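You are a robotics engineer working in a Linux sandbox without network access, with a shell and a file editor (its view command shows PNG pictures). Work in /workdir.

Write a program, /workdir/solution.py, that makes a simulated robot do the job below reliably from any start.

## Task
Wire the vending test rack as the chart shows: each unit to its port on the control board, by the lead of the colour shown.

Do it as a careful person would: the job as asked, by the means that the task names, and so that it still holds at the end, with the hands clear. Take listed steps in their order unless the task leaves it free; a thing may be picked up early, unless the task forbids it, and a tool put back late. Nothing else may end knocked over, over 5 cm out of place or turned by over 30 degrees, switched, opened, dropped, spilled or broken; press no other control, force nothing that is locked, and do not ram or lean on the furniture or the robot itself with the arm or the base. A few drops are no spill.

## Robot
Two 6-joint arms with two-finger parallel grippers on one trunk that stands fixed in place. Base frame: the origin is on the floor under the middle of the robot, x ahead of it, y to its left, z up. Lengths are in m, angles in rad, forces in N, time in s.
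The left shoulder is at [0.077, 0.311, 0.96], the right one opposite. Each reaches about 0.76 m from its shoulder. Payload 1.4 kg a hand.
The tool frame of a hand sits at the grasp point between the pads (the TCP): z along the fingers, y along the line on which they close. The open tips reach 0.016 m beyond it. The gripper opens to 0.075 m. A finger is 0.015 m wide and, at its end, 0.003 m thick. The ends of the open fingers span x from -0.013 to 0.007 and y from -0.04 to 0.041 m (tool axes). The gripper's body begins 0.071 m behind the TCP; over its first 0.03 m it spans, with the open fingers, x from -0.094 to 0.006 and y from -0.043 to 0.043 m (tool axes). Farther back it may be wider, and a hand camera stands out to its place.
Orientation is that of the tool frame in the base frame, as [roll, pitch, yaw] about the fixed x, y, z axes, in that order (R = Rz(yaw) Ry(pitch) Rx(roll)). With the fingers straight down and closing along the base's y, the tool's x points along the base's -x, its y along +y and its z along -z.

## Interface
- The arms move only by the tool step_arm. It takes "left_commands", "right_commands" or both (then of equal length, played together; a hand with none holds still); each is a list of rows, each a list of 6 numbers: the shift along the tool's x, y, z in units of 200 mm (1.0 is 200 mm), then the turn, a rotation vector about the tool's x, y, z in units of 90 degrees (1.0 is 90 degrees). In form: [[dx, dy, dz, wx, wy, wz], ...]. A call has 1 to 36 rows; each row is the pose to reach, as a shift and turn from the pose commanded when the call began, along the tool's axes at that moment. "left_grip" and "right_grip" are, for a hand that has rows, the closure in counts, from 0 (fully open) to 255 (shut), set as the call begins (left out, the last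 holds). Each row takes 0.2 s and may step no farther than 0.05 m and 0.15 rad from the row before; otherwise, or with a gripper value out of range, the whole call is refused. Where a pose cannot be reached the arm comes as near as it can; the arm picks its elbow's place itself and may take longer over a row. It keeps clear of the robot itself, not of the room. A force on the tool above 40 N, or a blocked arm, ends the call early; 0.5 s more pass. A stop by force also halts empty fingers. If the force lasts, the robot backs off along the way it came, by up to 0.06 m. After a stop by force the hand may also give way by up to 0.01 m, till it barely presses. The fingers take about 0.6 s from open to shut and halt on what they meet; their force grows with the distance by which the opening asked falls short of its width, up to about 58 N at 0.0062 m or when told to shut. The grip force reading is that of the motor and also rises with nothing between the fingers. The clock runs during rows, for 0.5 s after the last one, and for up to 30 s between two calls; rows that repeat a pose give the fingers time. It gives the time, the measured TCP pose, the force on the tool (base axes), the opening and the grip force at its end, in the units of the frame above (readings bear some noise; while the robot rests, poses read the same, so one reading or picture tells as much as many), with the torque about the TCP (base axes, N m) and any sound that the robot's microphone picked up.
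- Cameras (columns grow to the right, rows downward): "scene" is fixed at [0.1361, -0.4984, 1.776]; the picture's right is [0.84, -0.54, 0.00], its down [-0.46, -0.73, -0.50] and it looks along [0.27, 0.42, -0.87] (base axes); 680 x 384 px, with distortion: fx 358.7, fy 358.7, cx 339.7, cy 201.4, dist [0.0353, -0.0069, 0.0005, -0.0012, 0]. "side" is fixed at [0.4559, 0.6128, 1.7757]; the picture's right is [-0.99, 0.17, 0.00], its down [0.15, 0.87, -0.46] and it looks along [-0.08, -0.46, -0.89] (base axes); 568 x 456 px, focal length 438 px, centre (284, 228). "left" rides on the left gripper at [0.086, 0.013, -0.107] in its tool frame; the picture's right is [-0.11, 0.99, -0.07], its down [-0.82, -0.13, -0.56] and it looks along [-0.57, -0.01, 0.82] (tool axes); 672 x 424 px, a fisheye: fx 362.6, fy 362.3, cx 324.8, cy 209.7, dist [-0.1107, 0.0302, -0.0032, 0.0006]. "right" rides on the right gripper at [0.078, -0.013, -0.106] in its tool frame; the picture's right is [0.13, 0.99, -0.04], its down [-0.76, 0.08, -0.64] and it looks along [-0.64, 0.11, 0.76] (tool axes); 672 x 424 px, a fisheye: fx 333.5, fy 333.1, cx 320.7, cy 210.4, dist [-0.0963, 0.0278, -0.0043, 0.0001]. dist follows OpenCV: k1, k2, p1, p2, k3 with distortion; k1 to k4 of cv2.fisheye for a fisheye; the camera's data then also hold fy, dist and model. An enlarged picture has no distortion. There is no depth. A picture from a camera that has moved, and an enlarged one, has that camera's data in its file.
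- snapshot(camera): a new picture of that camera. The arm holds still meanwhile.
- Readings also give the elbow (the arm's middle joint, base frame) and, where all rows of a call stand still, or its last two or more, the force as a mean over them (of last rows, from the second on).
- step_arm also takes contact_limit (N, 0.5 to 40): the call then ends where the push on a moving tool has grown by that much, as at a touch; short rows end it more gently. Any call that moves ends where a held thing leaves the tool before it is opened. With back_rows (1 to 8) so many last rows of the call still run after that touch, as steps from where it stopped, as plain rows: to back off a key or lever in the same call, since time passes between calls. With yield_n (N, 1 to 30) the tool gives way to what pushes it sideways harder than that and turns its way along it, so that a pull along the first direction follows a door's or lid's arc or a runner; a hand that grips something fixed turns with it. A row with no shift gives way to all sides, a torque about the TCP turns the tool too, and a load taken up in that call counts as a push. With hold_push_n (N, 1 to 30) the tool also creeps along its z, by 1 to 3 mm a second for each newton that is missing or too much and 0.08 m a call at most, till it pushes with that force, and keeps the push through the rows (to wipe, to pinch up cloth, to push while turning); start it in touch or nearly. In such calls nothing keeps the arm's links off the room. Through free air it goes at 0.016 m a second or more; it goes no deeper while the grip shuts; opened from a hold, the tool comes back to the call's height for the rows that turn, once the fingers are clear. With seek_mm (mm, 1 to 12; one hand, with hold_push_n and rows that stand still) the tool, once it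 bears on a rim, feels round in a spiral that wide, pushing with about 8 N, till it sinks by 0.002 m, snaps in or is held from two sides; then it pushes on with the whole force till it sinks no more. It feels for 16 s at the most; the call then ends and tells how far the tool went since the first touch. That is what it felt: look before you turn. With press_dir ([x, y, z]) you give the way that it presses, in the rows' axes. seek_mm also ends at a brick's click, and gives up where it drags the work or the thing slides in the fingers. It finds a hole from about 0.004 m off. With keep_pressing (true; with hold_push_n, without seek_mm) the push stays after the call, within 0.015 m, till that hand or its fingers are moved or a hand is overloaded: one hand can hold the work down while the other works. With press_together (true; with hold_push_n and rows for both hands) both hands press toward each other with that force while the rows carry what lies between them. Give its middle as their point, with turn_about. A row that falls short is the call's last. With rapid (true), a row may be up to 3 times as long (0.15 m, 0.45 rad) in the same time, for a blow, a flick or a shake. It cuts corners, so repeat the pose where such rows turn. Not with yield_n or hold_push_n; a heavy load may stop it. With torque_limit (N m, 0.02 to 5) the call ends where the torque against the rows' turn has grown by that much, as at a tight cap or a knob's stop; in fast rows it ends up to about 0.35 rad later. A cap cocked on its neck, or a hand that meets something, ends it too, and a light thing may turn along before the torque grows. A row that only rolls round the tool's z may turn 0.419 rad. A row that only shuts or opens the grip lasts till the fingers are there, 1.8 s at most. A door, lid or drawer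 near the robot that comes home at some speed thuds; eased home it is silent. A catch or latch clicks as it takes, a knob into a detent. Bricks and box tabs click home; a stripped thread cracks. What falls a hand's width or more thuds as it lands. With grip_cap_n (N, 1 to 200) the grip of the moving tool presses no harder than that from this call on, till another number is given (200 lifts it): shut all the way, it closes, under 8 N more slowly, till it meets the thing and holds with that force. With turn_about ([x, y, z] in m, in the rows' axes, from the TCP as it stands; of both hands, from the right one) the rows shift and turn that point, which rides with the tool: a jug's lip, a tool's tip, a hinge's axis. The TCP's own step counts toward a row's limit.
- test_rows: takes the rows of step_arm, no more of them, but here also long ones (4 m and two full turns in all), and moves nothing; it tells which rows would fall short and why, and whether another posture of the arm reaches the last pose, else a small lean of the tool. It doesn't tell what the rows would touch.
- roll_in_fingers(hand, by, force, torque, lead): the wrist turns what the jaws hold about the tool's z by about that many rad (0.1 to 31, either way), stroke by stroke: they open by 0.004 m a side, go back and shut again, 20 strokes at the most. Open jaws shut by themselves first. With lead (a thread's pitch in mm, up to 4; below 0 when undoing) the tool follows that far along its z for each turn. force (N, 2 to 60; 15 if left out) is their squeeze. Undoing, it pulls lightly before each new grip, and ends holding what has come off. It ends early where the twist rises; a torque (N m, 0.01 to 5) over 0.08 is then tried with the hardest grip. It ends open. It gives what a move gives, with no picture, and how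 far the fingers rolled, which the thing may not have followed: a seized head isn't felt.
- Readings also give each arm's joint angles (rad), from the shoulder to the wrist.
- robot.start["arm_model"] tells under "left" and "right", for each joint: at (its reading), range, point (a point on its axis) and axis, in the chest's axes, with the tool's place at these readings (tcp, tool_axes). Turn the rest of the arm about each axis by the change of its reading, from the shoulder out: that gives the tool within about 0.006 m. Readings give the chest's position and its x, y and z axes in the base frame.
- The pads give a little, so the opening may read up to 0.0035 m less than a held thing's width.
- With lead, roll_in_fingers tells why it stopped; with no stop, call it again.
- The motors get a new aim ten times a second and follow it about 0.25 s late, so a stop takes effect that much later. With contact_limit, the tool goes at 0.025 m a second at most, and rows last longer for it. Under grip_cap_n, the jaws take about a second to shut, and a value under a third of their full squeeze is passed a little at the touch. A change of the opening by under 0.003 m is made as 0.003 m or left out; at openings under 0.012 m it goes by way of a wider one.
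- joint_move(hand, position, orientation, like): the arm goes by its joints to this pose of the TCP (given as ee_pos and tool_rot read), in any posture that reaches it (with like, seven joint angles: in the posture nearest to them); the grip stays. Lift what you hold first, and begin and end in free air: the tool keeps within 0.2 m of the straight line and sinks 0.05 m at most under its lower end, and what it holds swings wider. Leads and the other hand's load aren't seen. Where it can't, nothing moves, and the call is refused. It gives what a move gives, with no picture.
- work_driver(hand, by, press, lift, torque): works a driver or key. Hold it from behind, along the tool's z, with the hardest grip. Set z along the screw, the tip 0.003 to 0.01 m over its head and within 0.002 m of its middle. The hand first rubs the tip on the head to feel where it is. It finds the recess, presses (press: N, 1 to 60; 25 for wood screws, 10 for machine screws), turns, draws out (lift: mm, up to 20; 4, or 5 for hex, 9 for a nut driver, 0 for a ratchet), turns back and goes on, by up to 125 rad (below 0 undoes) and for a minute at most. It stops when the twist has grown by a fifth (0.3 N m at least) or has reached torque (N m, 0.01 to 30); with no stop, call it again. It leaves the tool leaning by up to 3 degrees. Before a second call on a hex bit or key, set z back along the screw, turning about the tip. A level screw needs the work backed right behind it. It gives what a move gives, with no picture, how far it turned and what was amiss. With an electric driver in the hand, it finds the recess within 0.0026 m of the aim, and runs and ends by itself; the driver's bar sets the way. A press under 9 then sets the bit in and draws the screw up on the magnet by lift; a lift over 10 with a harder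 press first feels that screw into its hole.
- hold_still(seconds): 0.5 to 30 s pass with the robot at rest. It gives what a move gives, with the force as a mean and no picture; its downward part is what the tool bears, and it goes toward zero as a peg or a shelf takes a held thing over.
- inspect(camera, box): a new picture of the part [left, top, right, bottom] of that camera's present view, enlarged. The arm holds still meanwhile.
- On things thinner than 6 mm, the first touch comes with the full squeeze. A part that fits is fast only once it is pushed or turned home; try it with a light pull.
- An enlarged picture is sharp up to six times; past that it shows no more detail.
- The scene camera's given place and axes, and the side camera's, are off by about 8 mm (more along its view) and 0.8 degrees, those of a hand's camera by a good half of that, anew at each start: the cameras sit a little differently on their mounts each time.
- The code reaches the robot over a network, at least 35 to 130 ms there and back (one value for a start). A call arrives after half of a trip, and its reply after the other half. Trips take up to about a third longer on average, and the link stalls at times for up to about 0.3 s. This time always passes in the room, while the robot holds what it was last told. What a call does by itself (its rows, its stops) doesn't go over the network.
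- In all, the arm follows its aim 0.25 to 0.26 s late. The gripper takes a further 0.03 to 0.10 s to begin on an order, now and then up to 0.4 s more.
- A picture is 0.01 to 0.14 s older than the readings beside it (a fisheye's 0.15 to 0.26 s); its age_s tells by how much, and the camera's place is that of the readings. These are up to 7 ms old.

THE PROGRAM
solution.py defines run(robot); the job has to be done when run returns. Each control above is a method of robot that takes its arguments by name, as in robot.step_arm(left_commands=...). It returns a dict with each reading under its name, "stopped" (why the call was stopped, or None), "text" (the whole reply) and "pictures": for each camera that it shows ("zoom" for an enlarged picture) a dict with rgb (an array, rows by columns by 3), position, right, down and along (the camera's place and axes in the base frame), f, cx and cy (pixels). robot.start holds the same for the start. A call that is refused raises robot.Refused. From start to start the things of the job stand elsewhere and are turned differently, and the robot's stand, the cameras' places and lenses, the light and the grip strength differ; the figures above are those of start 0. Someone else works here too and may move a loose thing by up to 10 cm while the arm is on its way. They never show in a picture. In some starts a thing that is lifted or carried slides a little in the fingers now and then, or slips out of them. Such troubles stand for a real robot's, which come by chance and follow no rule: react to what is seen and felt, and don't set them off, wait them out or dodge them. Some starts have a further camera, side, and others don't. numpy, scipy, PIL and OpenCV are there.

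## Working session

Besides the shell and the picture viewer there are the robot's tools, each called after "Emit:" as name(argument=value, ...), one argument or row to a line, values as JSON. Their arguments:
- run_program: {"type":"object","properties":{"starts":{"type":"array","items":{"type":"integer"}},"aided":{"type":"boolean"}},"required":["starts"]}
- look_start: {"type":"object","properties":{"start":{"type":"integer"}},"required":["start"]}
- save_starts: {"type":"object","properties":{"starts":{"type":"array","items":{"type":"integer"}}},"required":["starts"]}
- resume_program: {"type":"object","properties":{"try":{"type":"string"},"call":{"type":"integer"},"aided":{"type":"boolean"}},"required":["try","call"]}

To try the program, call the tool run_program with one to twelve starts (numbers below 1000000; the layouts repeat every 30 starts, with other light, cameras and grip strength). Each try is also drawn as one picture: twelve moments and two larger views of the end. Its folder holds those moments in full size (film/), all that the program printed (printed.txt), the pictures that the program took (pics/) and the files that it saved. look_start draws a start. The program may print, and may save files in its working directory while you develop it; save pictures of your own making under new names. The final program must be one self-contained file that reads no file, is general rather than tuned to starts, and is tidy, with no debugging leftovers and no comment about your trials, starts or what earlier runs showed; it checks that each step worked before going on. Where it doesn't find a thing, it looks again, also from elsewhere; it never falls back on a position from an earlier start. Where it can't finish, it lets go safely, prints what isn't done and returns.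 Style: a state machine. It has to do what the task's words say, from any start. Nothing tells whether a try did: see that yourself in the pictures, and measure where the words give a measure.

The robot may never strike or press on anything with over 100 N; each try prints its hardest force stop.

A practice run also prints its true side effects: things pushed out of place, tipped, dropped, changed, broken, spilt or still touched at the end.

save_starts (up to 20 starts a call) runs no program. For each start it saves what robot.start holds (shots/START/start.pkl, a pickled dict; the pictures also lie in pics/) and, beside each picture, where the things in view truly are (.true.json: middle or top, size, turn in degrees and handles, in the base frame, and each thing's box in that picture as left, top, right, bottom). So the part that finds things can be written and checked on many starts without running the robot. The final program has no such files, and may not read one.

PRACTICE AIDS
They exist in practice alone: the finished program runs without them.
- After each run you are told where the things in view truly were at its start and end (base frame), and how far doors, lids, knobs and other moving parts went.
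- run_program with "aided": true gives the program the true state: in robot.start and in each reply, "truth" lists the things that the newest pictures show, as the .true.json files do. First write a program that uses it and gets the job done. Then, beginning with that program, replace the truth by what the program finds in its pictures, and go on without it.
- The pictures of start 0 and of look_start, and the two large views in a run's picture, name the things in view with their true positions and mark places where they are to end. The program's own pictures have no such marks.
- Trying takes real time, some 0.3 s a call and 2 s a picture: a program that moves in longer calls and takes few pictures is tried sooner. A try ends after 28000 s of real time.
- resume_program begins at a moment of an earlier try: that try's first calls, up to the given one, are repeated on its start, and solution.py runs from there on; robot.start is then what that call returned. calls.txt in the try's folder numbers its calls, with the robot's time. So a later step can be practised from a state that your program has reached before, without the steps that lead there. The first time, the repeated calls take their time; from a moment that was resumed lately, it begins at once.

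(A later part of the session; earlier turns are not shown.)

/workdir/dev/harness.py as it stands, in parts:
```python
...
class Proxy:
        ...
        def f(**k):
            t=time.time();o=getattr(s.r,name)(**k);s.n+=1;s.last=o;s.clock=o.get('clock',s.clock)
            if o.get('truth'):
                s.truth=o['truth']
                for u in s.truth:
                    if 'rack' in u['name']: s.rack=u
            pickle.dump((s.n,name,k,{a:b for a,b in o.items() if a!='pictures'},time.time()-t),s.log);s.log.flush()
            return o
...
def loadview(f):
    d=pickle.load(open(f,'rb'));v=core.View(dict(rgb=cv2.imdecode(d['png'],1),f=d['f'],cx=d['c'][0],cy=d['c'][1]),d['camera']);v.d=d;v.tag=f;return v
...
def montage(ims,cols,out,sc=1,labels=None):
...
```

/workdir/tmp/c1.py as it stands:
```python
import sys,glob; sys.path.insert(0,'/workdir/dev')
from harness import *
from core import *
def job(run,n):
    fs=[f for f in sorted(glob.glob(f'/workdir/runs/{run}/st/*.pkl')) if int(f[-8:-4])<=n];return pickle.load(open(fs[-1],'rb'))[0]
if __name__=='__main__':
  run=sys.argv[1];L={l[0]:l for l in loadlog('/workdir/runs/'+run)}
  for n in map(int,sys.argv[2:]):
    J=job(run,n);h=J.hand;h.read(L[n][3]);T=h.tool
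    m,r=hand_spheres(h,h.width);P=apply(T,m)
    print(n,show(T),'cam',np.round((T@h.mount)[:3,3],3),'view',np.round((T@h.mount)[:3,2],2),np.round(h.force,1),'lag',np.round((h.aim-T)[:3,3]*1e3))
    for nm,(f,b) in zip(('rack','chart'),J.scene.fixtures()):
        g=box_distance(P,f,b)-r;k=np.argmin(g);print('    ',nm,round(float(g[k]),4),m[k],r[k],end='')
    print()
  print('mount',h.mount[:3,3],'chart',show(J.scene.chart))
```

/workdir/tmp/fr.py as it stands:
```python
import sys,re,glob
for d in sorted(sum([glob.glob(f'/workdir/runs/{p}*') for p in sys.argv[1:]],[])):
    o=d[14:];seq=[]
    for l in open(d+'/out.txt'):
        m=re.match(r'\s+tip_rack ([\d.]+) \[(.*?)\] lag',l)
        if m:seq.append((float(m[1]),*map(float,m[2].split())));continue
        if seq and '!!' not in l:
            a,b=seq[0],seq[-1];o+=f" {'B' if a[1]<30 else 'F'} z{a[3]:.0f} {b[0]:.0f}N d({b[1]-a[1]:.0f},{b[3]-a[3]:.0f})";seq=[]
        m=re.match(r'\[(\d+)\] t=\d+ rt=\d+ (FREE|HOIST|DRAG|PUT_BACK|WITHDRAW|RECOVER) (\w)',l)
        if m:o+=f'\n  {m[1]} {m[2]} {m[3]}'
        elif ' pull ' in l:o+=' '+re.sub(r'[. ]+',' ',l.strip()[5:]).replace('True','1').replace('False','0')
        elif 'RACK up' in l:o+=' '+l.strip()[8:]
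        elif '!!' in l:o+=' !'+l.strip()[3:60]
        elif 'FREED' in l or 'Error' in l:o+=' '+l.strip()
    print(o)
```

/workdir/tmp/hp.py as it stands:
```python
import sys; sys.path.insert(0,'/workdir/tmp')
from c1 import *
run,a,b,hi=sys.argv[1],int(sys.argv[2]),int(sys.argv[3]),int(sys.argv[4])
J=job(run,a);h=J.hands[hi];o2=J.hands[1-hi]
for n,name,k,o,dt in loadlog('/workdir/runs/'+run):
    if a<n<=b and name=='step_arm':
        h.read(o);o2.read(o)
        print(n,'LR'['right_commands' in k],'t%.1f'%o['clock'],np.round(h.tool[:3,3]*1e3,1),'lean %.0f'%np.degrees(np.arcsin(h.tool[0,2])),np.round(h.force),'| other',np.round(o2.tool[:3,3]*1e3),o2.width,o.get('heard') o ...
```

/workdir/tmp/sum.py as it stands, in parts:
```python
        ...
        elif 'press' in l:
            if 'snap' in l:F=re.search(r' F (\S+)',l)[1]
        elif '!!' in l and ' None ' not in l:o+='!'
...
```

```bash
cd /workdir && sed -i "s/elif '!!' in l:o+=/elif '!!' in l and 'snap' not in l:o+=/" tmp/fr.py && sed -i "s/if 'snap' in l:F=/if 'snap' in l and F=='-':F=/" tmp/sum.py; cat tmp/o.py; python tmp/o.py 039_start30 465 665 | cut -c1-220
```

```text
import sys,re
d,a,b=sys.argv[1:4];n=0
for l in open(f'/workdir/runs/{d}/out.txt'):
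    m=re.match(r'\[(\d+)\]',l)
    if m:n=int(m[1])
    if int(a)<=n<int(b):print(re.sub(r' +',' ',re.sub(r'( r?t=\d+|rpy|True )','',l.rstrip())).replace('[ ','[').replace(' ]',']'))
[470] CHECK red D ([-13.9 -15.7 45.] [0. 0. 0.], [-94.1 -245.8 7.] [0. 0. -48.])
 sight_rack True
 in_socket [-12.4 -14.9 45.] [0. -1. -0.4]
[473] CHOOSE_LEAD red D ([-13.9 -15.7 45.] [0. 0. 0.], [-94.1 -245.8 7.] [0. 0. -48.])
[473] LOCATE red D
[475] PLAN red D ([-13.9 -15.7 45.] [0. 0. 0.], [-94.1 -245.8 7.] [0. 0. -48.])
 plan_grasp (twist [0. 0. -24.] hold [-10.3 0. 11.] [180. 40. 180.] open 0.036 plug [-93.4 -241.7 5.2] [0.7 0.4 131.9], [-13. -279. 45.] [0. 0. 0.])
[475] PICK red MOTOR
 confirm ([-99.3 -238.4 9.5] [-1.4 2.4 129.3], 0.20)
[477] WITHDRAW red MOTOR
[479] CHOOSE_LEAD red MOTOR ([-13.9 -15.7 45.] [0. 0. 0.], [-94.1 -245.8 7.] [0. 0. -48.])
[479] LOCATE red MOTOR
[481] PLAN red MOTOR ([-13.9 -15.7 45.] [0. 0. 0.], [-94.1 -245.8 7.] [0. 0. -48.])
 plan_grasp (twist [-13. 0. -24.] hold [-10.3 0. 11.] [180. 40. 180.] open 0.036 plug [-93.5 -241.3 4.2] [3. -1.8 132.3], [-13. -279. 45.] [0. 0. 0.])
[481] PICK red MOTOR
 confirm ([-94.8 -243.9 11.7] [0.8 -0. 131.5], 0.33)
 settle [-0.9 -0.9 0.7]
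 confirm ([-95.5 -240.2 10.3] [-3.3 -3.8 137.2], 0.54)
 settle [-1.5 0.8 4.8]
[490] CARRY red MOTOR
 sight_rack tip [-28. -1.8 9.] [-50.5 -280.8 54.1] [-0.1 0.2 0.2]
 measure_hold w 0.0126 [-3. -0.2 10.6] [178.7 40.9 178.5]
[494] ALIGN red MOTOR
 measure_hold w 0.0126 [-3.3 -0.4 10.8] [177.6 40.5 177.8]
 sight_rack tip [-15.1 -1.1 -4.7] [-37.6 -280.2 40.9] [-0.4 1.6 0.2]
 sight_rack tip [-13.1 -1.5 -5.4] [-35.6 -280.5 40.3] [-0.3 1.8 0.1]
 sight_rack tip [-11.7 -1.7 -4.9] [-34.2 -280.8 40.8] [-0.2 1.8 0.2]
 sight_rack tip [-11.6 -1.7 -4.9] [-34.1 -280.8 40.8] [-0.2 1.8 0.2]
 sight_rack tip [-10.1 -2.2 -5.3] [-32.6 -281.2 40.5] [-0.6 2. 0.1]
[505] BACK_OUT red MOTOR
[506] ALIGN red MOTOR
 measure_hold w 0.0126 [-3.4 -0.3 10.8] [178.3 40.4 178.3]
 sight_rack tip [-12.9 -2.8 -2.4] [-35.4 -281.7 43.1] [-0.2 1.1 -0.3]
 sight_rack tip [-11.3 -2.3 -3.7] [-33.8 -281.3 41.8] [-0.4 1.5 -0.2]
 sight_rack tip [-10.7 -2.3 -4.4] [-33.2 -281.3 41.2] [-0.4 1.6 0.]
 sight_rack tip [-10.2 -2.2 -4.8] [-32.7 -281.2 40.8] [-0.5 1.6 -0.]
 sight_rack tip [-8.7 -1.9 -4.6] [-31.2 -280.9 41.] [-0.4 1.6 0.1]
[517] BACK_OUT red MOTOR
[518] ALIGN red MOTOR
 measure_hold w 0.0126 [-3. -0.3 10.6] [178.4 40.5 178.6]
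 sight_rack tip [-12.7 -2.5 -1.2] [-35.2 -281.4 44.1] [-0.2 0.9 -0.2]
 sight_rack tip [-10.8 -2. -0.3] [-33.3 -280.9 45.1] [-0.3 1. -0.3]
 sight_rack tip [-9.4 -1. -2.3] [-31.9 -280. 43.3] [-0.3 1.4 0.1]
 sight_rack tip [-9.2 -1.2 -2.6] [-31.7 -280.2 42.9] [-0.4 1.4 0.1]
 sight_rack tip [-9.1 -1.1 -2.4] [-31.6 -280.2 43.1] [-0.4 1.4 0.1]
[529] BACK_OUT red MOTOR
[530] ALIGN red MOTOR
 measure_hold w 0.0126 [-3.2 -0.4 10.7] [177.4 40.5 177.8]
 sight_rack tip [-11.8 -0.1 -1.8] [-34.3 -279.1 43.4] [-0.4 0.6 0.1]
 sight_rack tip [-8.3 0.3 -4.] [-30.7 -278.7 41.4] [-0.3 0.9 -0.1]
 sight_rack tip [-8.1 -1. -4.2] [-30.6 -279.9 41.2] [-0.2 1. -0.2]
 sight_rack tip [-7. -0.4 -3.5] [-29.5 -279.4 41.9] [-0.1 1. -0.2]
 sight_rack tip [-7.2 0.4 -4.5] [-29.7 -278.8 40.9] [-0.2 1.1 0.5]
[541] BACK_OUT red MOTOR
[542] ALIGN red MOTOR
 measure_hold w 0.0126 [-3.1 -0.3 10.7] [177.9 40.7 178.4]
 sight_rack tip [-10.8 -1. -1.1] [-33.3 -279.9 44.2] [-0.1 0.7 -0.2]
 sight_rack tip [-8.4 -0.4 -2.4] [-30.9 -279.3 43.] [-0.3 0.9 -0.3]
 sight_rack tip [-7.7 0.1 -2.8] [-30.2 -278.9 42.6] [-0.4 1. 0.]
 sight_rack tip [-7.7 0.1 -3.] [-30.2 -278.9 42.5] [-0.4 1.1 0.]
 sight_rack tip [-7.7 0.1 -2.9] [-30.2 -278.9 42.5] [-0.4 1.1 0.]
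[553] BACK_OUT red MOTOR
[554] ALIGN red MOTOR
 measure_hold w 0.0126 [-3.1 -0.2 10.7] [178.7 40.4 179.]
 sight_rack tip [-10.3 1.7 1.3] [-32.8 -277.5 46.5] [0.1 0.3 0.3]
 sight_rack tip [-7.5 0.7 -1.] [-30. -278.5 44.3] [0.1 0.7 0.4]
 sight_rack tip [-6.4 -0.5 -2.1] [-28.9 -279.7 43.2] [-0. 0.9 0.4]
 sight_rack tip [-6.3 -0.5 -2.2] [-28.8 -279.7 43.1] [-0. 0.9 0.4]
 sight_rack tip [-6.4 -0.6 -2.1] [-28.9 -279.7 43.3] [-0. 0.9 0.4]
[565] BACK_OUT red MOTOR
[566] ALIGN red MOTOR
[566] RECOVER red MOTOR
[567] LAY_DOWN red None
[570] CHOOSE_LEAD red None ([-13.9 -15.7 45.] [0. 0. 0.], [-76.8 -278.7 7.] [0. 0. 177.])
[570] LOCATE red None
[572] PLAN red None ([-13.9 -15.7 45.] [0. 0. 0.], [-76.8 -278.7 7.] [0. 0. 177.])
 plan_grasp None
 plan_grasp None
 plan_grasp (twist [0. 0. 180.] hold [-8. 0. 12.6] [180. 30. 180.] open 0.036 plug [-73.6 -275.9 2.] [-1.7 -2.5 177.5], [-70. -279. 7.] [0. 0. -91.3])
[572] PICK red None
 confirm ([-77.3 -276.3 7.5] [1.8 0.7 177.3], 0.71)
 settle [-0.2 0.5 -0.3]
 confirm ([-77.3 -275.8 8.1] [1.2 0.6 177.4], 0.51)
 settle [-0.2 0.1 -0.9]
[579] CARRY red None
 measure_hold w 0.0126 [-6.6 -0. 9.6] [179.6 31.4 179.7]
[582] LAY_DOWN red None
[585] CHOOSE_LEAD red None ([-13.9 -15.7 45.] [0. 0. 0.], [-67.7 -278.2 7.] [0. 0. 177.])
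[585] LOCATE red None
[587] PLAN red None ([-13.9 -15.7 45.] [0. 0. 0.], [-67.7 -278.2 7.] [0. 0. 177.])
 plan_grasp None
 plan_grasp None
 plan_grasp (twist [0. 0. 180.] hold [-8. 0. 12.6] [180. 30. 180.] open 0.036 plug [-66.1 -273.8 2.] [7. -4.6 177.2], [-70. -279. 7.] [0. 0. -91.4])
[587] PICK red None
 confirm ([-68.2 -275.7 7.9] [1.5 0.8 176.7], 0.70)
 settle [-1. 1. 0.6]
 confirm ([-68.8 -275.1 8.2] [2.8 1.1 176.8], 0.53)
 settle [-0.1 -0.1 -0.2]
[594] CARRY red None
 measure_hold w 0.0126 [-9.1 -0.1 12.4] [-179.6 28.9 -179.6]
[597] LAY_DOWN red None
[600] CHOOSE_LEAD red None ([-13.9 -15.7 45.] [0. 0. 0.], [-65.5 -274.3 7.] [0. 0. 176.])
[600] LOCATE red None
[602] PLAN red None ([-13.9 -15.7 45.] [0. 0. 0.], [-65.5 -274.3 7.] [0. 0. 176.])
 plan_grasp None
 plan_grasp None
 plan_grasp (twist [0. 0. 180.] hold [-8. 0. 12.6] [180. 30. 180.] open 0.036 plug [-63.6 -270.3 1.4] [0.2 -1.4 176.4], [-70. -279. 7.] [0. 0. -91.8])
[602] PICK red None
 confirm ([-65.8 -271. 7.8] [2.3 0.8 176.6], 0.69)
 settle [-0.3 -0. -0.3]
 confirm ([-65.6 -271.2 8.1] [0.2 2. 176.5], 0.54)
 settle [0.2 -1. -0.1]
[609] CARRY red None
 measure_hold False w 0.0126 [-8. 0. 12.6] [180. 30. 180.]
[612] LAY_DOWN red None
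[615] CHOOSE_LEAD red None ([-13.9 -15.7 45.] [0. 0. 1.], [-67.6 -276.2 7.] [0. 0. 172.])
[615] LOCATE red None
[617] PLAN red None ([-13.9 -15.7 45.] [0. 0. 1.], [-67.6 -276.2 7.] [0. 0. 172.])
 plan_grasp None
 plan_grasp None
 plan_grasp (twist [0. 0. 180.] hold [-8. 0. 12.6] [180. 30. 180.] open 0.036 plug [-65.1 -272.1 1.5] [-4.5 -3.2 172.7], [-70. -279. 7.] [0. 0. -93.6])
[617] PICK red None
 confirm ([-67.9 -272.7 7.] [2. 0.8 172.5], 0.70)
 settle [-1.5 -1.3 -0.5]
 confirm ([-68.2 -273.2 8.8] [-0.9 0.5 172.5], 0.49)
 settle [1.2 0.5 0.1]
[625] CARRY red None
 measure_hold w 0.0126 [-8.4 -0.3 14.5] [-179.9 28.3 -179.6]
[628] LAY_DOWN red None
[631] CHOOSE_LEAD red None ([-13.9 -15.7 45.] [0. 0. 1.], [-67.6 -275.2 7.] [0. 0. 172.])
[631] LOCATE red None
[633] PLAN red None ([-13.9 -15.7 45.] [0. 0. 1.], [-67.6 -275.2 7.] [0. 0. 172.])
 plan_grasp None
 plan_grasp None
 plan_grasp (twist [0. 0. 180.] hold [-8. 0. 12.6] [180. 30. 180.] open 0.036 plug [-65.3 -271.8 2.2] [-5.9 -3.4 172.6], [-70. -279. 7.] [0. 0. -93.7])
[633] PICK red None
 confirm ([-67.9 -273.5 6.7] [2.3 0.9 172.2], 0.71)
 settle [-1.4 1.3 1.]
 confirm ([-68. -272.2 8.3] [2.2 0.5 172.4], 0.51)
 settle [0.6 0.9 -0.4]
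[640] CARRY red None
 measure_hold False w 0.0126 [-8. 0. 12.6] [180. 30. 180.]
[643] LAY_DOWN red None
[646] CHOOSE_LEAD red None ([-13.9 -15.7 44.] [0. 0. 1.], [-68.6 -276.2 7.] [0. 0. 175.])
[646] LOCATE red None
[648] PLAN red None ([-13.9 -15.7 44.] [0. 0. 1.], [-68.6 -276.2 7.] [0. 0. 175.])
 plan_grasp None
 plan_grasp (twist [13. 0. -45.] hold [-2.8 0. 14.5] [180. 10. 180.] open 0.036 plug [-66.7 -271.8 2.6] [-5.4 -2.7 175.7], [-70. -279. 7.] [0. 0. 0.])
[648] PICK red None
 confirm ([-69.7 -274.4 8.5] [-2.5 -2.1 176.], 0.96)
 settle [-1.5 0.6 1.]
 confirm ([-69.8 -274.2 8.1] [-0.3 -2.3 176.1], 0.88)
 settle [1.2 0.3 -0.2]
[654] WITHDRAW red None
[656] CHOOSE_LEAD red None ([-13.9 -15.7 44.] [0. 0. 1.], [-67.6 -275.2 7.] [0. 0. 175.])
[656] LOCATE red None
[658] PLAN red None ([-13.9 -15.7 44.] [0. 0. 1.], [-67.6 -275.2 7.] [0. 0. 175.])
 plan_grasp None
 plan_grasp (twist [13. 0. -45.] hold [-2.8 0. 14.5] [180. 10. 180.] open 0.036 plug [-65.1 -271.6 -0.1] [4.1 0.5 174.8], [-70. -279. 7.] [0. 0. 0.])
[658] PICK red None
 confirm ([-69.3 -273.9 8.8] [4.2 -2. 175.9], 0.89)
 settle [0.6 0.8 1.2]
 confirm ([-69.3 -273.8 8.2] [-1.9 -2.3 176.], 0.88)
 settle [-1.7 0.1 -0.2]
[664] WITHDRAW red None
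```

```bash
cd /workdir && cat > tmp/mv.py <<'E'
import sys,glob;sys.path.insert(0,'/workdir/dev')
from harness import *
d=sys.argv[1];fs=[]
for a in sys.argv[2:]:
    lo,hi=(map(int,a.split('-')) if '-' in a else (int(a),int(a)))
    fs+=[f for f in sorted(glob.glob(f'/workdir/runs/{d}/v/*.pkl')) if lo<=int(f.split('/')[-1][:4])<=hi]
vs=[loadview(f) for f in fs]
ims=[cv2.resize(v.rgb[::-1,::-1],(420,int(420*v.rgb.shape[0]/v.rgb.shape[1])),interpolation=cv2.INTER_AREA) for v in vs]
montage(ims,4 if len(ims)>6 else 3,'/workdir/tmp/m.png',labels=[f.split('/')[-1][:-4] for f in fs]);print(len(fs))
E
python tmp/mv.py 039_start30 474-495 571-587; python tmp/hp.py 039_start30 572 587 1 | cut -c1-160
```

```text
13
573 R t623.6 [ -80.3 -275.5   62.3] lean 30 [1. 0. 3.] | other [-152.  388.  263.] 0.0121 
575 R t625.0 [ -85.5 -275.5   37.8] lean 30 [ 1. -0.  3.] | other [-152.  388.  263.] 0.0121 
577 R t626.3 [ -85.5 -275.3   19.8] lean 30 [-0. -0.  1.] | other [-152.  388.  263.] 0.0121 
578 R t627.7 [ -85.5 -275.5   19.5] lean 30 [2. 0. 2.] | other [-152.  388.  263.] 0.0121 
579 R t628.8 [ -92.8 -275.7   46.1] lean 30 [ 4.  0. -4.] | other [-152.  388.  263.] 0.0121 
580 R t632.2 [ -85.9 -271.3   64.6] lean -1 [-2. -0.  0.] | other [-152.  388.  263.] 0.0121 
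582 R t633.7 [ -72.2 -270.5   46.9] lean -1 [-1.  0. -0.] | other [-152.  388.  263.] 0.0121 
583 R t634.9 [ -66.4 -271.9   20.4] lean -0 [0. 1. 0.] | other [-152.  388.  263.] 0.0121 
584 R t636.3 [ -66.6 -272.2   19.9] lean -0 [-2. -1.  0.] | other [-152.  388.  263.] 0.0121 
585 R t637.9 [ -69.8 -274.    63.9] lean -0 [-1.  0. -2.] | other [-152.  388.  263.] 0.0121 
586 R t642.1 [ -29.5 -299.3  240.4] lean 12 [-2. -0. -1.] | other [-152.  388.  263.] 0.0121 
```

View /workdir/tmp/m.png

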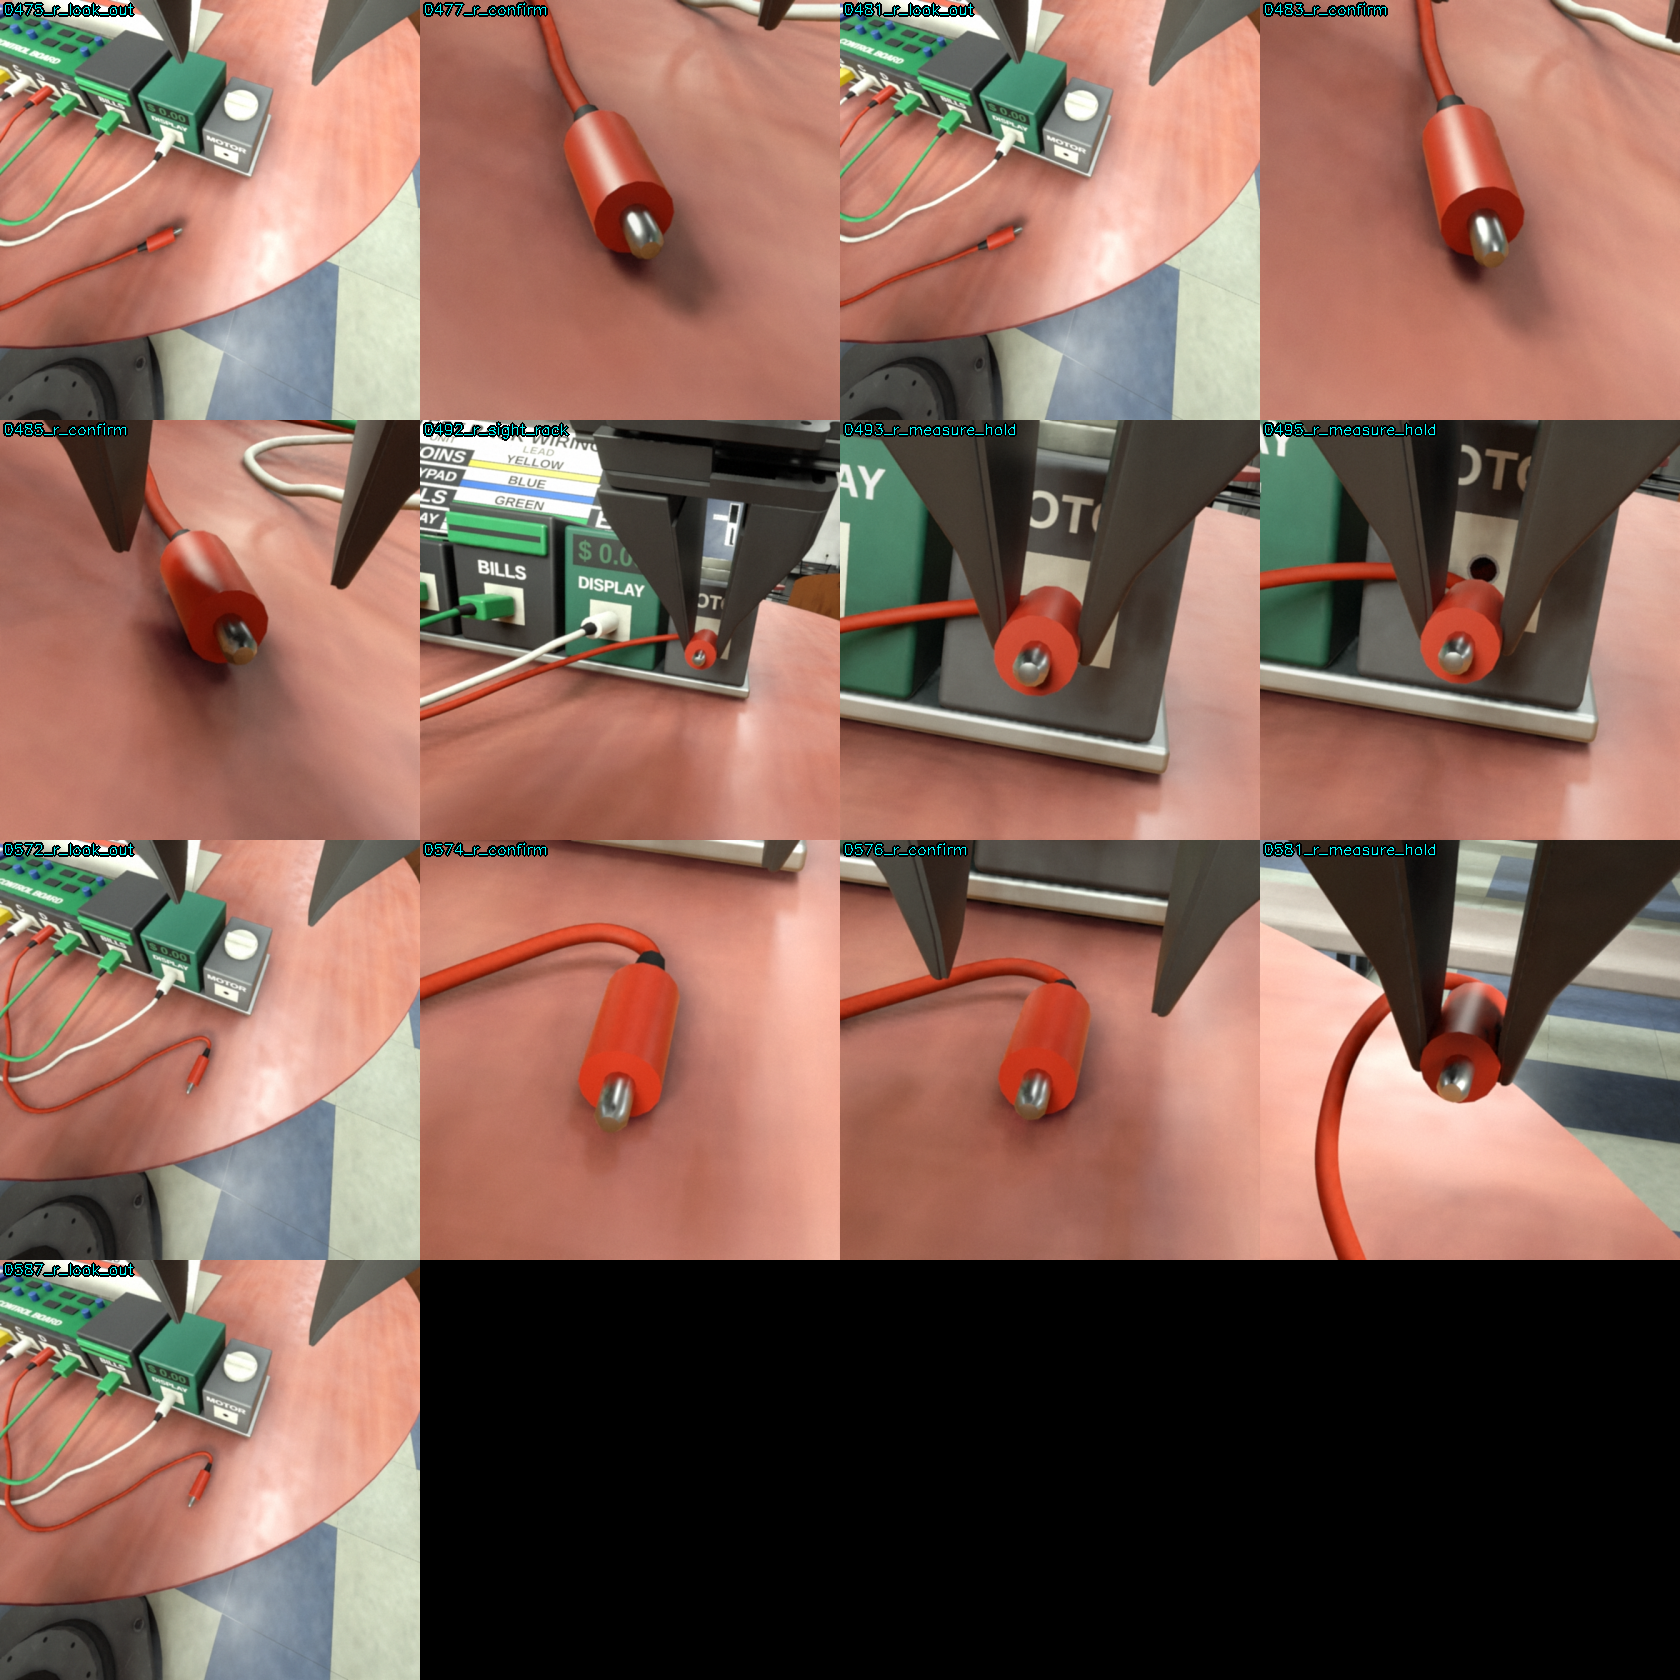

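```bash
cd /workdir; python tmp/o.py 039_start33 420 432 | cut -c1-200;  python tmp/o.py 039_start33 466 484 | cut -c1-200; python tmp/o.py 039_start33 573 590 | cut -c1-200; echo; python tmp/o.py 039_start44 50 125 | cut -c1-150
```

```text
[421] LAND white C
[423] CARRY white C
 sight_rack tip [-30.6 -0.5 14.8] [-53.1 26.1 59.8] [0.3 -0.1 -1.6]
 measure_hold w 0.0123 [-2.2 -0.5 16.5] [-179.8 18.6 179.5]
[427] ALIGN white C
 measure_hold w 0.0123 [-0.5 -0.4 15.1] [180. 15.2 -179.6]
[428] RECOVER white C
[429] LAY_DOWN white None
[467] CHOOSE_LEAD white DISPLAY ([-69. 13. 7.] [0. 0. 62.], [-12. -208. 46.] [0. -1. 1.])
[467] LOCATE white DISPLAY
[469] PLAN white DISPLAY ([-69. 13. 7.] [0. 0. 62.], [-12. -208. 46.] [0. -1. 1.])
 plan_grasp (twist [0. 0. 0.] hold [-10.3 0. 11.] [180. 40. 180.] open 0.036 plug [-69.9 16.7 10.2] [0.3 0. 61.4], [-13. 26. 45.] [0. 0. 0.])
[469] PICK white C
 confirm ([-71.7 19.3 8.8] [-1.5 -1.2 61.4], 0.83)
 settle [0.2 -0.8 -1.]
 confirm ([-69.2 24.7 7.1] [-3.3 2.1 61.], 0.62)
 settle [1. 1.7 0.]
[477] CARRY white C
 sight_rack tip [-23.2 -4.2 15.] [-45.7 21.8 60.] [-0.1 0. -0.1]
 measure_hold w 0.0126 [-3.2 -0.3 10.6] [-179.2 38.9 179.8]
[481] ALIGN white C
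 measure_hold w 0.0126 [-2.4 -0.2 10.4] [-178.5 39.1 -179.6]
[482] RECOVER white C
[483] LAY_DOWN white None
[573] CHOOSE_LEAD red D ([-13. -16. 45.] [0. 0. 0.], [-96. -244. 7.] [0. 0. -48.])
[573] LOCATE red D
[575] PLAN red D ([-13. -16. 45.] [0. 0. 0.], [-96. -244. 7.] [0. 0. -48.])
 plan_grasp (twist [0. 0. -24.] hold [-10.3 0. 11.] [180. 40. 180.] open 0.036 plug [-98.6 -242.1 4.5] [1.6 -2.5 131.5], [-13. -279. 45.] [0. 0. 0.])
[575] PICK red MOTOR
 confirm ([-100.5 -241.1 8.3] [2.7 -4.6 134.], 0.60)
 settle [-0.3 -0.1 0.1]
 confirm ([-100.5 -240.3 8.3] [0.9 -3.4 133.8], 0.53)
 settle [0.6 -0.8 -0.6]
[584] CARRY red MOTOR
 sight_rack tip [-26.3 -1.5 12.7] [-48.8 -280.5 57.7] [-0.1 0.1 0.]
 measure_hold w 0.0123 [-10.9 -0.6 10.3] [179.6 39.1 -179.5]
[588] ALIGN red MOTOR
 measure_hold w 0.0123 [-10.1 -0.6 10.] [179.4 39.4 -179.8]
 sight_rack tip [-15.1 0.3 -5.4] [-37.6 -278.9 40.3] [-0.4 1.8 0.4]
 sight_rack tip [-13.7 -0.4 -6.4] [-36.2 -279.5 39.4] [-0.5 2. 0.2]
 sight_rack tip [-12. -1. -5.5] [-34.4 -280. 40.3] [-0.5 1.9 0.1]
 sight_rack tip [-11.9 -1. -5.4] [-34.4 -280. 40.3] [-0.5 1.9 0.1]
 sight_rack tip [-10.7 -0.7 -5.5] [-33.2 -279.7 40.3] [-0.4 1.9 0.1]

[50] CARRY blue KEYPAD
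 sight_rack tip [-28.4 -0.5 10.7] [-53.4 177.5 55.9] [0.2 0.5 -0.2]
 measure_hold w 0.0172 [-10.6 -0.2 9.6] [-179.6 39.6 -179.]
[54] ALIGN blue KEYPAD
 measure_hold w 0.0172 [-11.9 -0.5 9.9] [177.6 38.8 179.3]
 sight_rack tip [-3.4 2.4 3.4] [-28.4 180.2 48.2] [-0.7 -0.5 0.5]
 sight_rack tip [-5.1 -1.2 0.3] [-30.1 176.8 45.3] [0. -0.2 0.]
 sight_rack tip [-2.4 -2. 0.8] [-27.4 176. 45.9] [0.3 0.3 -0.1]
 sight_rack tip [-1.5 -0.3 0.6] [-26.5 177.7 45.7] [0.2 0.2 0.]
[63] ENTER blue KEYPAD ([-26.2 176.4 46.] [0. -1. -0.], [-60.7 76.2 7.] [0. 0. -25.])
 press None F 3 read [-2.3 1. -2.] enc [-21.7 177.9 46.] [-0.5 -0.7 -0.1] w 0.0172
 press None F 6 read [-3.2 -1. -3.4] enc [-17.7 177.9 46.5] [-0.5 -0.8 0.1] w 0.0172
 sight_rack tip [5.6 -0.4 0.8] [-19.4 177.8 45.5] [-0.5 -0.7 -0.3]
[67] PUSH blue KEYPAD
 press None F 10 read [-12. 1.1 -0.] enc [-15.1 177.5 45.7] [-0.4 -1. -0.1] w 0.0172
 press None F 12 read [-17.4 1.4 2.7] enc [-13.9 177.6 45.7] [-0.5 -0.8 0.2] w 0.0172
 press None F 14 read [-18.2 2.3 1.9] enc [-13.4 177.4 46.1] [-0.5 -0.5 0.4] w 0.0172
 press None F 16 read [-19.8 -1.1 1.9] enc [-12.6 178.4 46.3] [-0.4 -0.6 0.5] w 0.0172
 press None F 18 read [-24.2 4.8 5.7] enc [-12. 177. 46.8] [-0.7 -0.6 0.4] w 0.0172
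 press None F 20 read [-23.9 -1.1 6.7] enc [-11.9 178.3 46.6] [-0.4 -0.2 0.5] w 0.0172
 press None F 22 read [-19.3 -0.6 8.1] enc [-11.2 177.1 46.6] [-0.6 -0.2 0.5] w 0.0172
 press None F 3 read [-6.9 0.5 3.8] enc [-15.4 177.4 44.4] [-0.3 0.7 0.2] w 0.0172
 sight_rack tip [9.5 -0.4 0.3] [-15.5 177.5 45.7] [-0.4 0.7 0.3]
[76] BACK_OUT blue KEYPAD
 press None F -4 read [2.6 -1.4 2.7] enc [-17.8 176.6 44.7] [-0.3 0.7 -0.1] w 0.0172
 press None F -8 read [9.7 -1.4 0.4] enc [-21.1 175.8 43.3] [-0.4 0.8 -0.5] w 0.0172
 press None F -12 read [-0.1 -0.5 2.1] enc [-93. 190.5 10.5] [2.6 14.8 -1.] w 0.0172
[80] ALIGN blue KEYPAD
 measure_hold w 0.0172 [-11.1 -0.6 10.1] [176.3 35.6 178.3]
 sight_rack tip [-3. 1.4 6.5] [-28. 179.1 51.2] [-0.2 -0.8 0.6]
 sight_rack tip [-4.5 1.5 -0.] [-29.5 179.3 45.] [0.1 0. 0.4]
 sight_rack tip [-3.1 0.8 0.7] [-28.1 178.7 45.7] [0. -0.1 0.3]
[87] ENTER blue KEYPAD ([-28.2 177.4 46.] [0. -1. -0.], [-67.1 86. 7.] [0. 0. -26.])
 press None F 3 read [-2.1 0.5 0.1] enc [-20.5 179.7 45.6] [0.2 -0.5 0.2] w 0.0172
 press None F 6 read [-8. -0. -0.2] enc [-19.1 179.9 46.1] [0.1 -0.3 0.2] w 0.0172
 sight_rack tip [3.9 -0.4 0.5] [-21.1 177.8 45.4] [0.1 -0.3 -0.3]
[91] PUSH blue KEYPAD
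 press None F 10 read [-12.5 0.6 1.8] enc [-19.8 177.9 45.8] [0.1 -0.2 -0.1] w 0.0172
 press None F 12 read [-15.6 0.4 4.7] enc [-19.3 177.7 46.1] [0. -0.1 -0.1] w 0.0172
 press None F 14 read [-15.2 1.3 2.4] enc [-18.9 177.6 46.5] [-0.1 -0.1 -0.] w 0.0172
 press None F 16 read [-14.7 -1.9 3.3] enc [-18.2 178.8 46.9] [0. -0.2 -0.1] w 0.0172
 press None F 18 read [-18. 1.8 6.7] enc [-17.6 177. 47.] [-0.2 -0.2 -0.1] w 0.0172
 press None F 20 read [-23.6 -0.7 5.5] enc [-17.5 178.7 46.8] [0. -0.1 -0.] w 0.0172
 press None F 22 read [-26.1 3.7 9.4] enc [-17.3 177.1 46.9] [-0.3 -0.2 -0.2] w 0.0172
 press None F 3 read [-6.7 0.4 1.8] enc [-21.5 178. 45.2] [0.1 0.9 -0.4] w 0.0172
 sight_rack tip [4. -0.3 0.4] [-21. 177.9 45.8] [0.1 0.9 -0.4]
[100] BACK_OUT blue KEYPAD
 press None F -4 read [2.6 -0.3 0.6] enc [-32. 178.1 41.3] [0.5 2.4 -0.5] w 0.0172
[102] ALIGN blue KEYPAD
 measure_hold w 0.0172 [-9.7 -0.6 9.6] [178.5 36.1 179.3]
 sight_rack tip [-6.6 -1.5 2.5] [-31.6 176.5 47.3] [-0.1 -0.5 -0.1]
 sight_rack tip [-0.7 -0. 6.8] [-25.7 177.9 51.6] [-0.1 -0.5 0.1]
 sight_rack tip [-1.2 0.1 3.4] [-26.2 178.1 48.4] [-0.3 -0.1 0.1]
 sight_rack tip [-2.1 0.9 2.] [-27.1 178.8 46.9] [0. -0.2 0.2]
[111] ENTER blue KEYPAD ([-25.2 177.5 46.] [0. 0. 0.], [-66. 85. 7.] [0. 0. -26.])
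 press None F 3 read [-1.6 0. -0.] enc [-23.1 178.8 46.1] [-0. -0.1 0.1] w 0.0172
 press None F 6 read [-5.2 -0.2 -0.9] enc [-18.8 179.1 46.5] [0.1 -0.5 0.3] w 0.0172
 sight_rack tip [4.3 -0.1 0.8] [-20.7 177.9 45.6] [0.1 -0.4 -0.1]
[115] PUSH blue KEYPAD
 press None F 10 read [-10. -0. -1.9] enc [-16.7 178.3 46.] [0. -0.8 0.1] w 0.0172
 press None F 12 read [-13.5 0.7 0.8] enc [-14.9 178.3 46.3] [-0.1 -0.4 -0.] w 0.0172
 press None F 14 read [-17.2 1.7 -1.1] enc [-14.2 178.4 46.9] [-0. -0.3 0.] w 0.0172
 !! left None snap [-19.6 179.1 56.3] [178.6 36.6 179.3] [-17.3 -0.8 0.4]
 press None F 16 snap read [-17.3 -0.8 0.4] enc [-9.8 179.7 46.7] [-0. -0.5 -0.] w 0.0172
 press None F 3 snap read [-8.9 1.1 2.2] enc [-12.9 178.6 45.2] [0. 0.7 -0.2] w 0.0172
 press None F -2 snap read [3.7 0. -0.8] enc [-15.2 176.4 44.5] [-0.1 0.6 -0.4] w 0.0172
 press None F 0 snap read [1.7 0.6 -2.3] enc [-14.7 177.4 44.6] [-0.2 0.1 -0.3] w 0.0172
[124] CHECK blue KEYPAD ([-11.2 177. 45.] [0. 0. -1.], [-64. 84.1 7.] [0. 0. -31.])
 sight_rack True
 in_socket [-12.8 178.4 45.] [0.2 0.4 -0.4]
```

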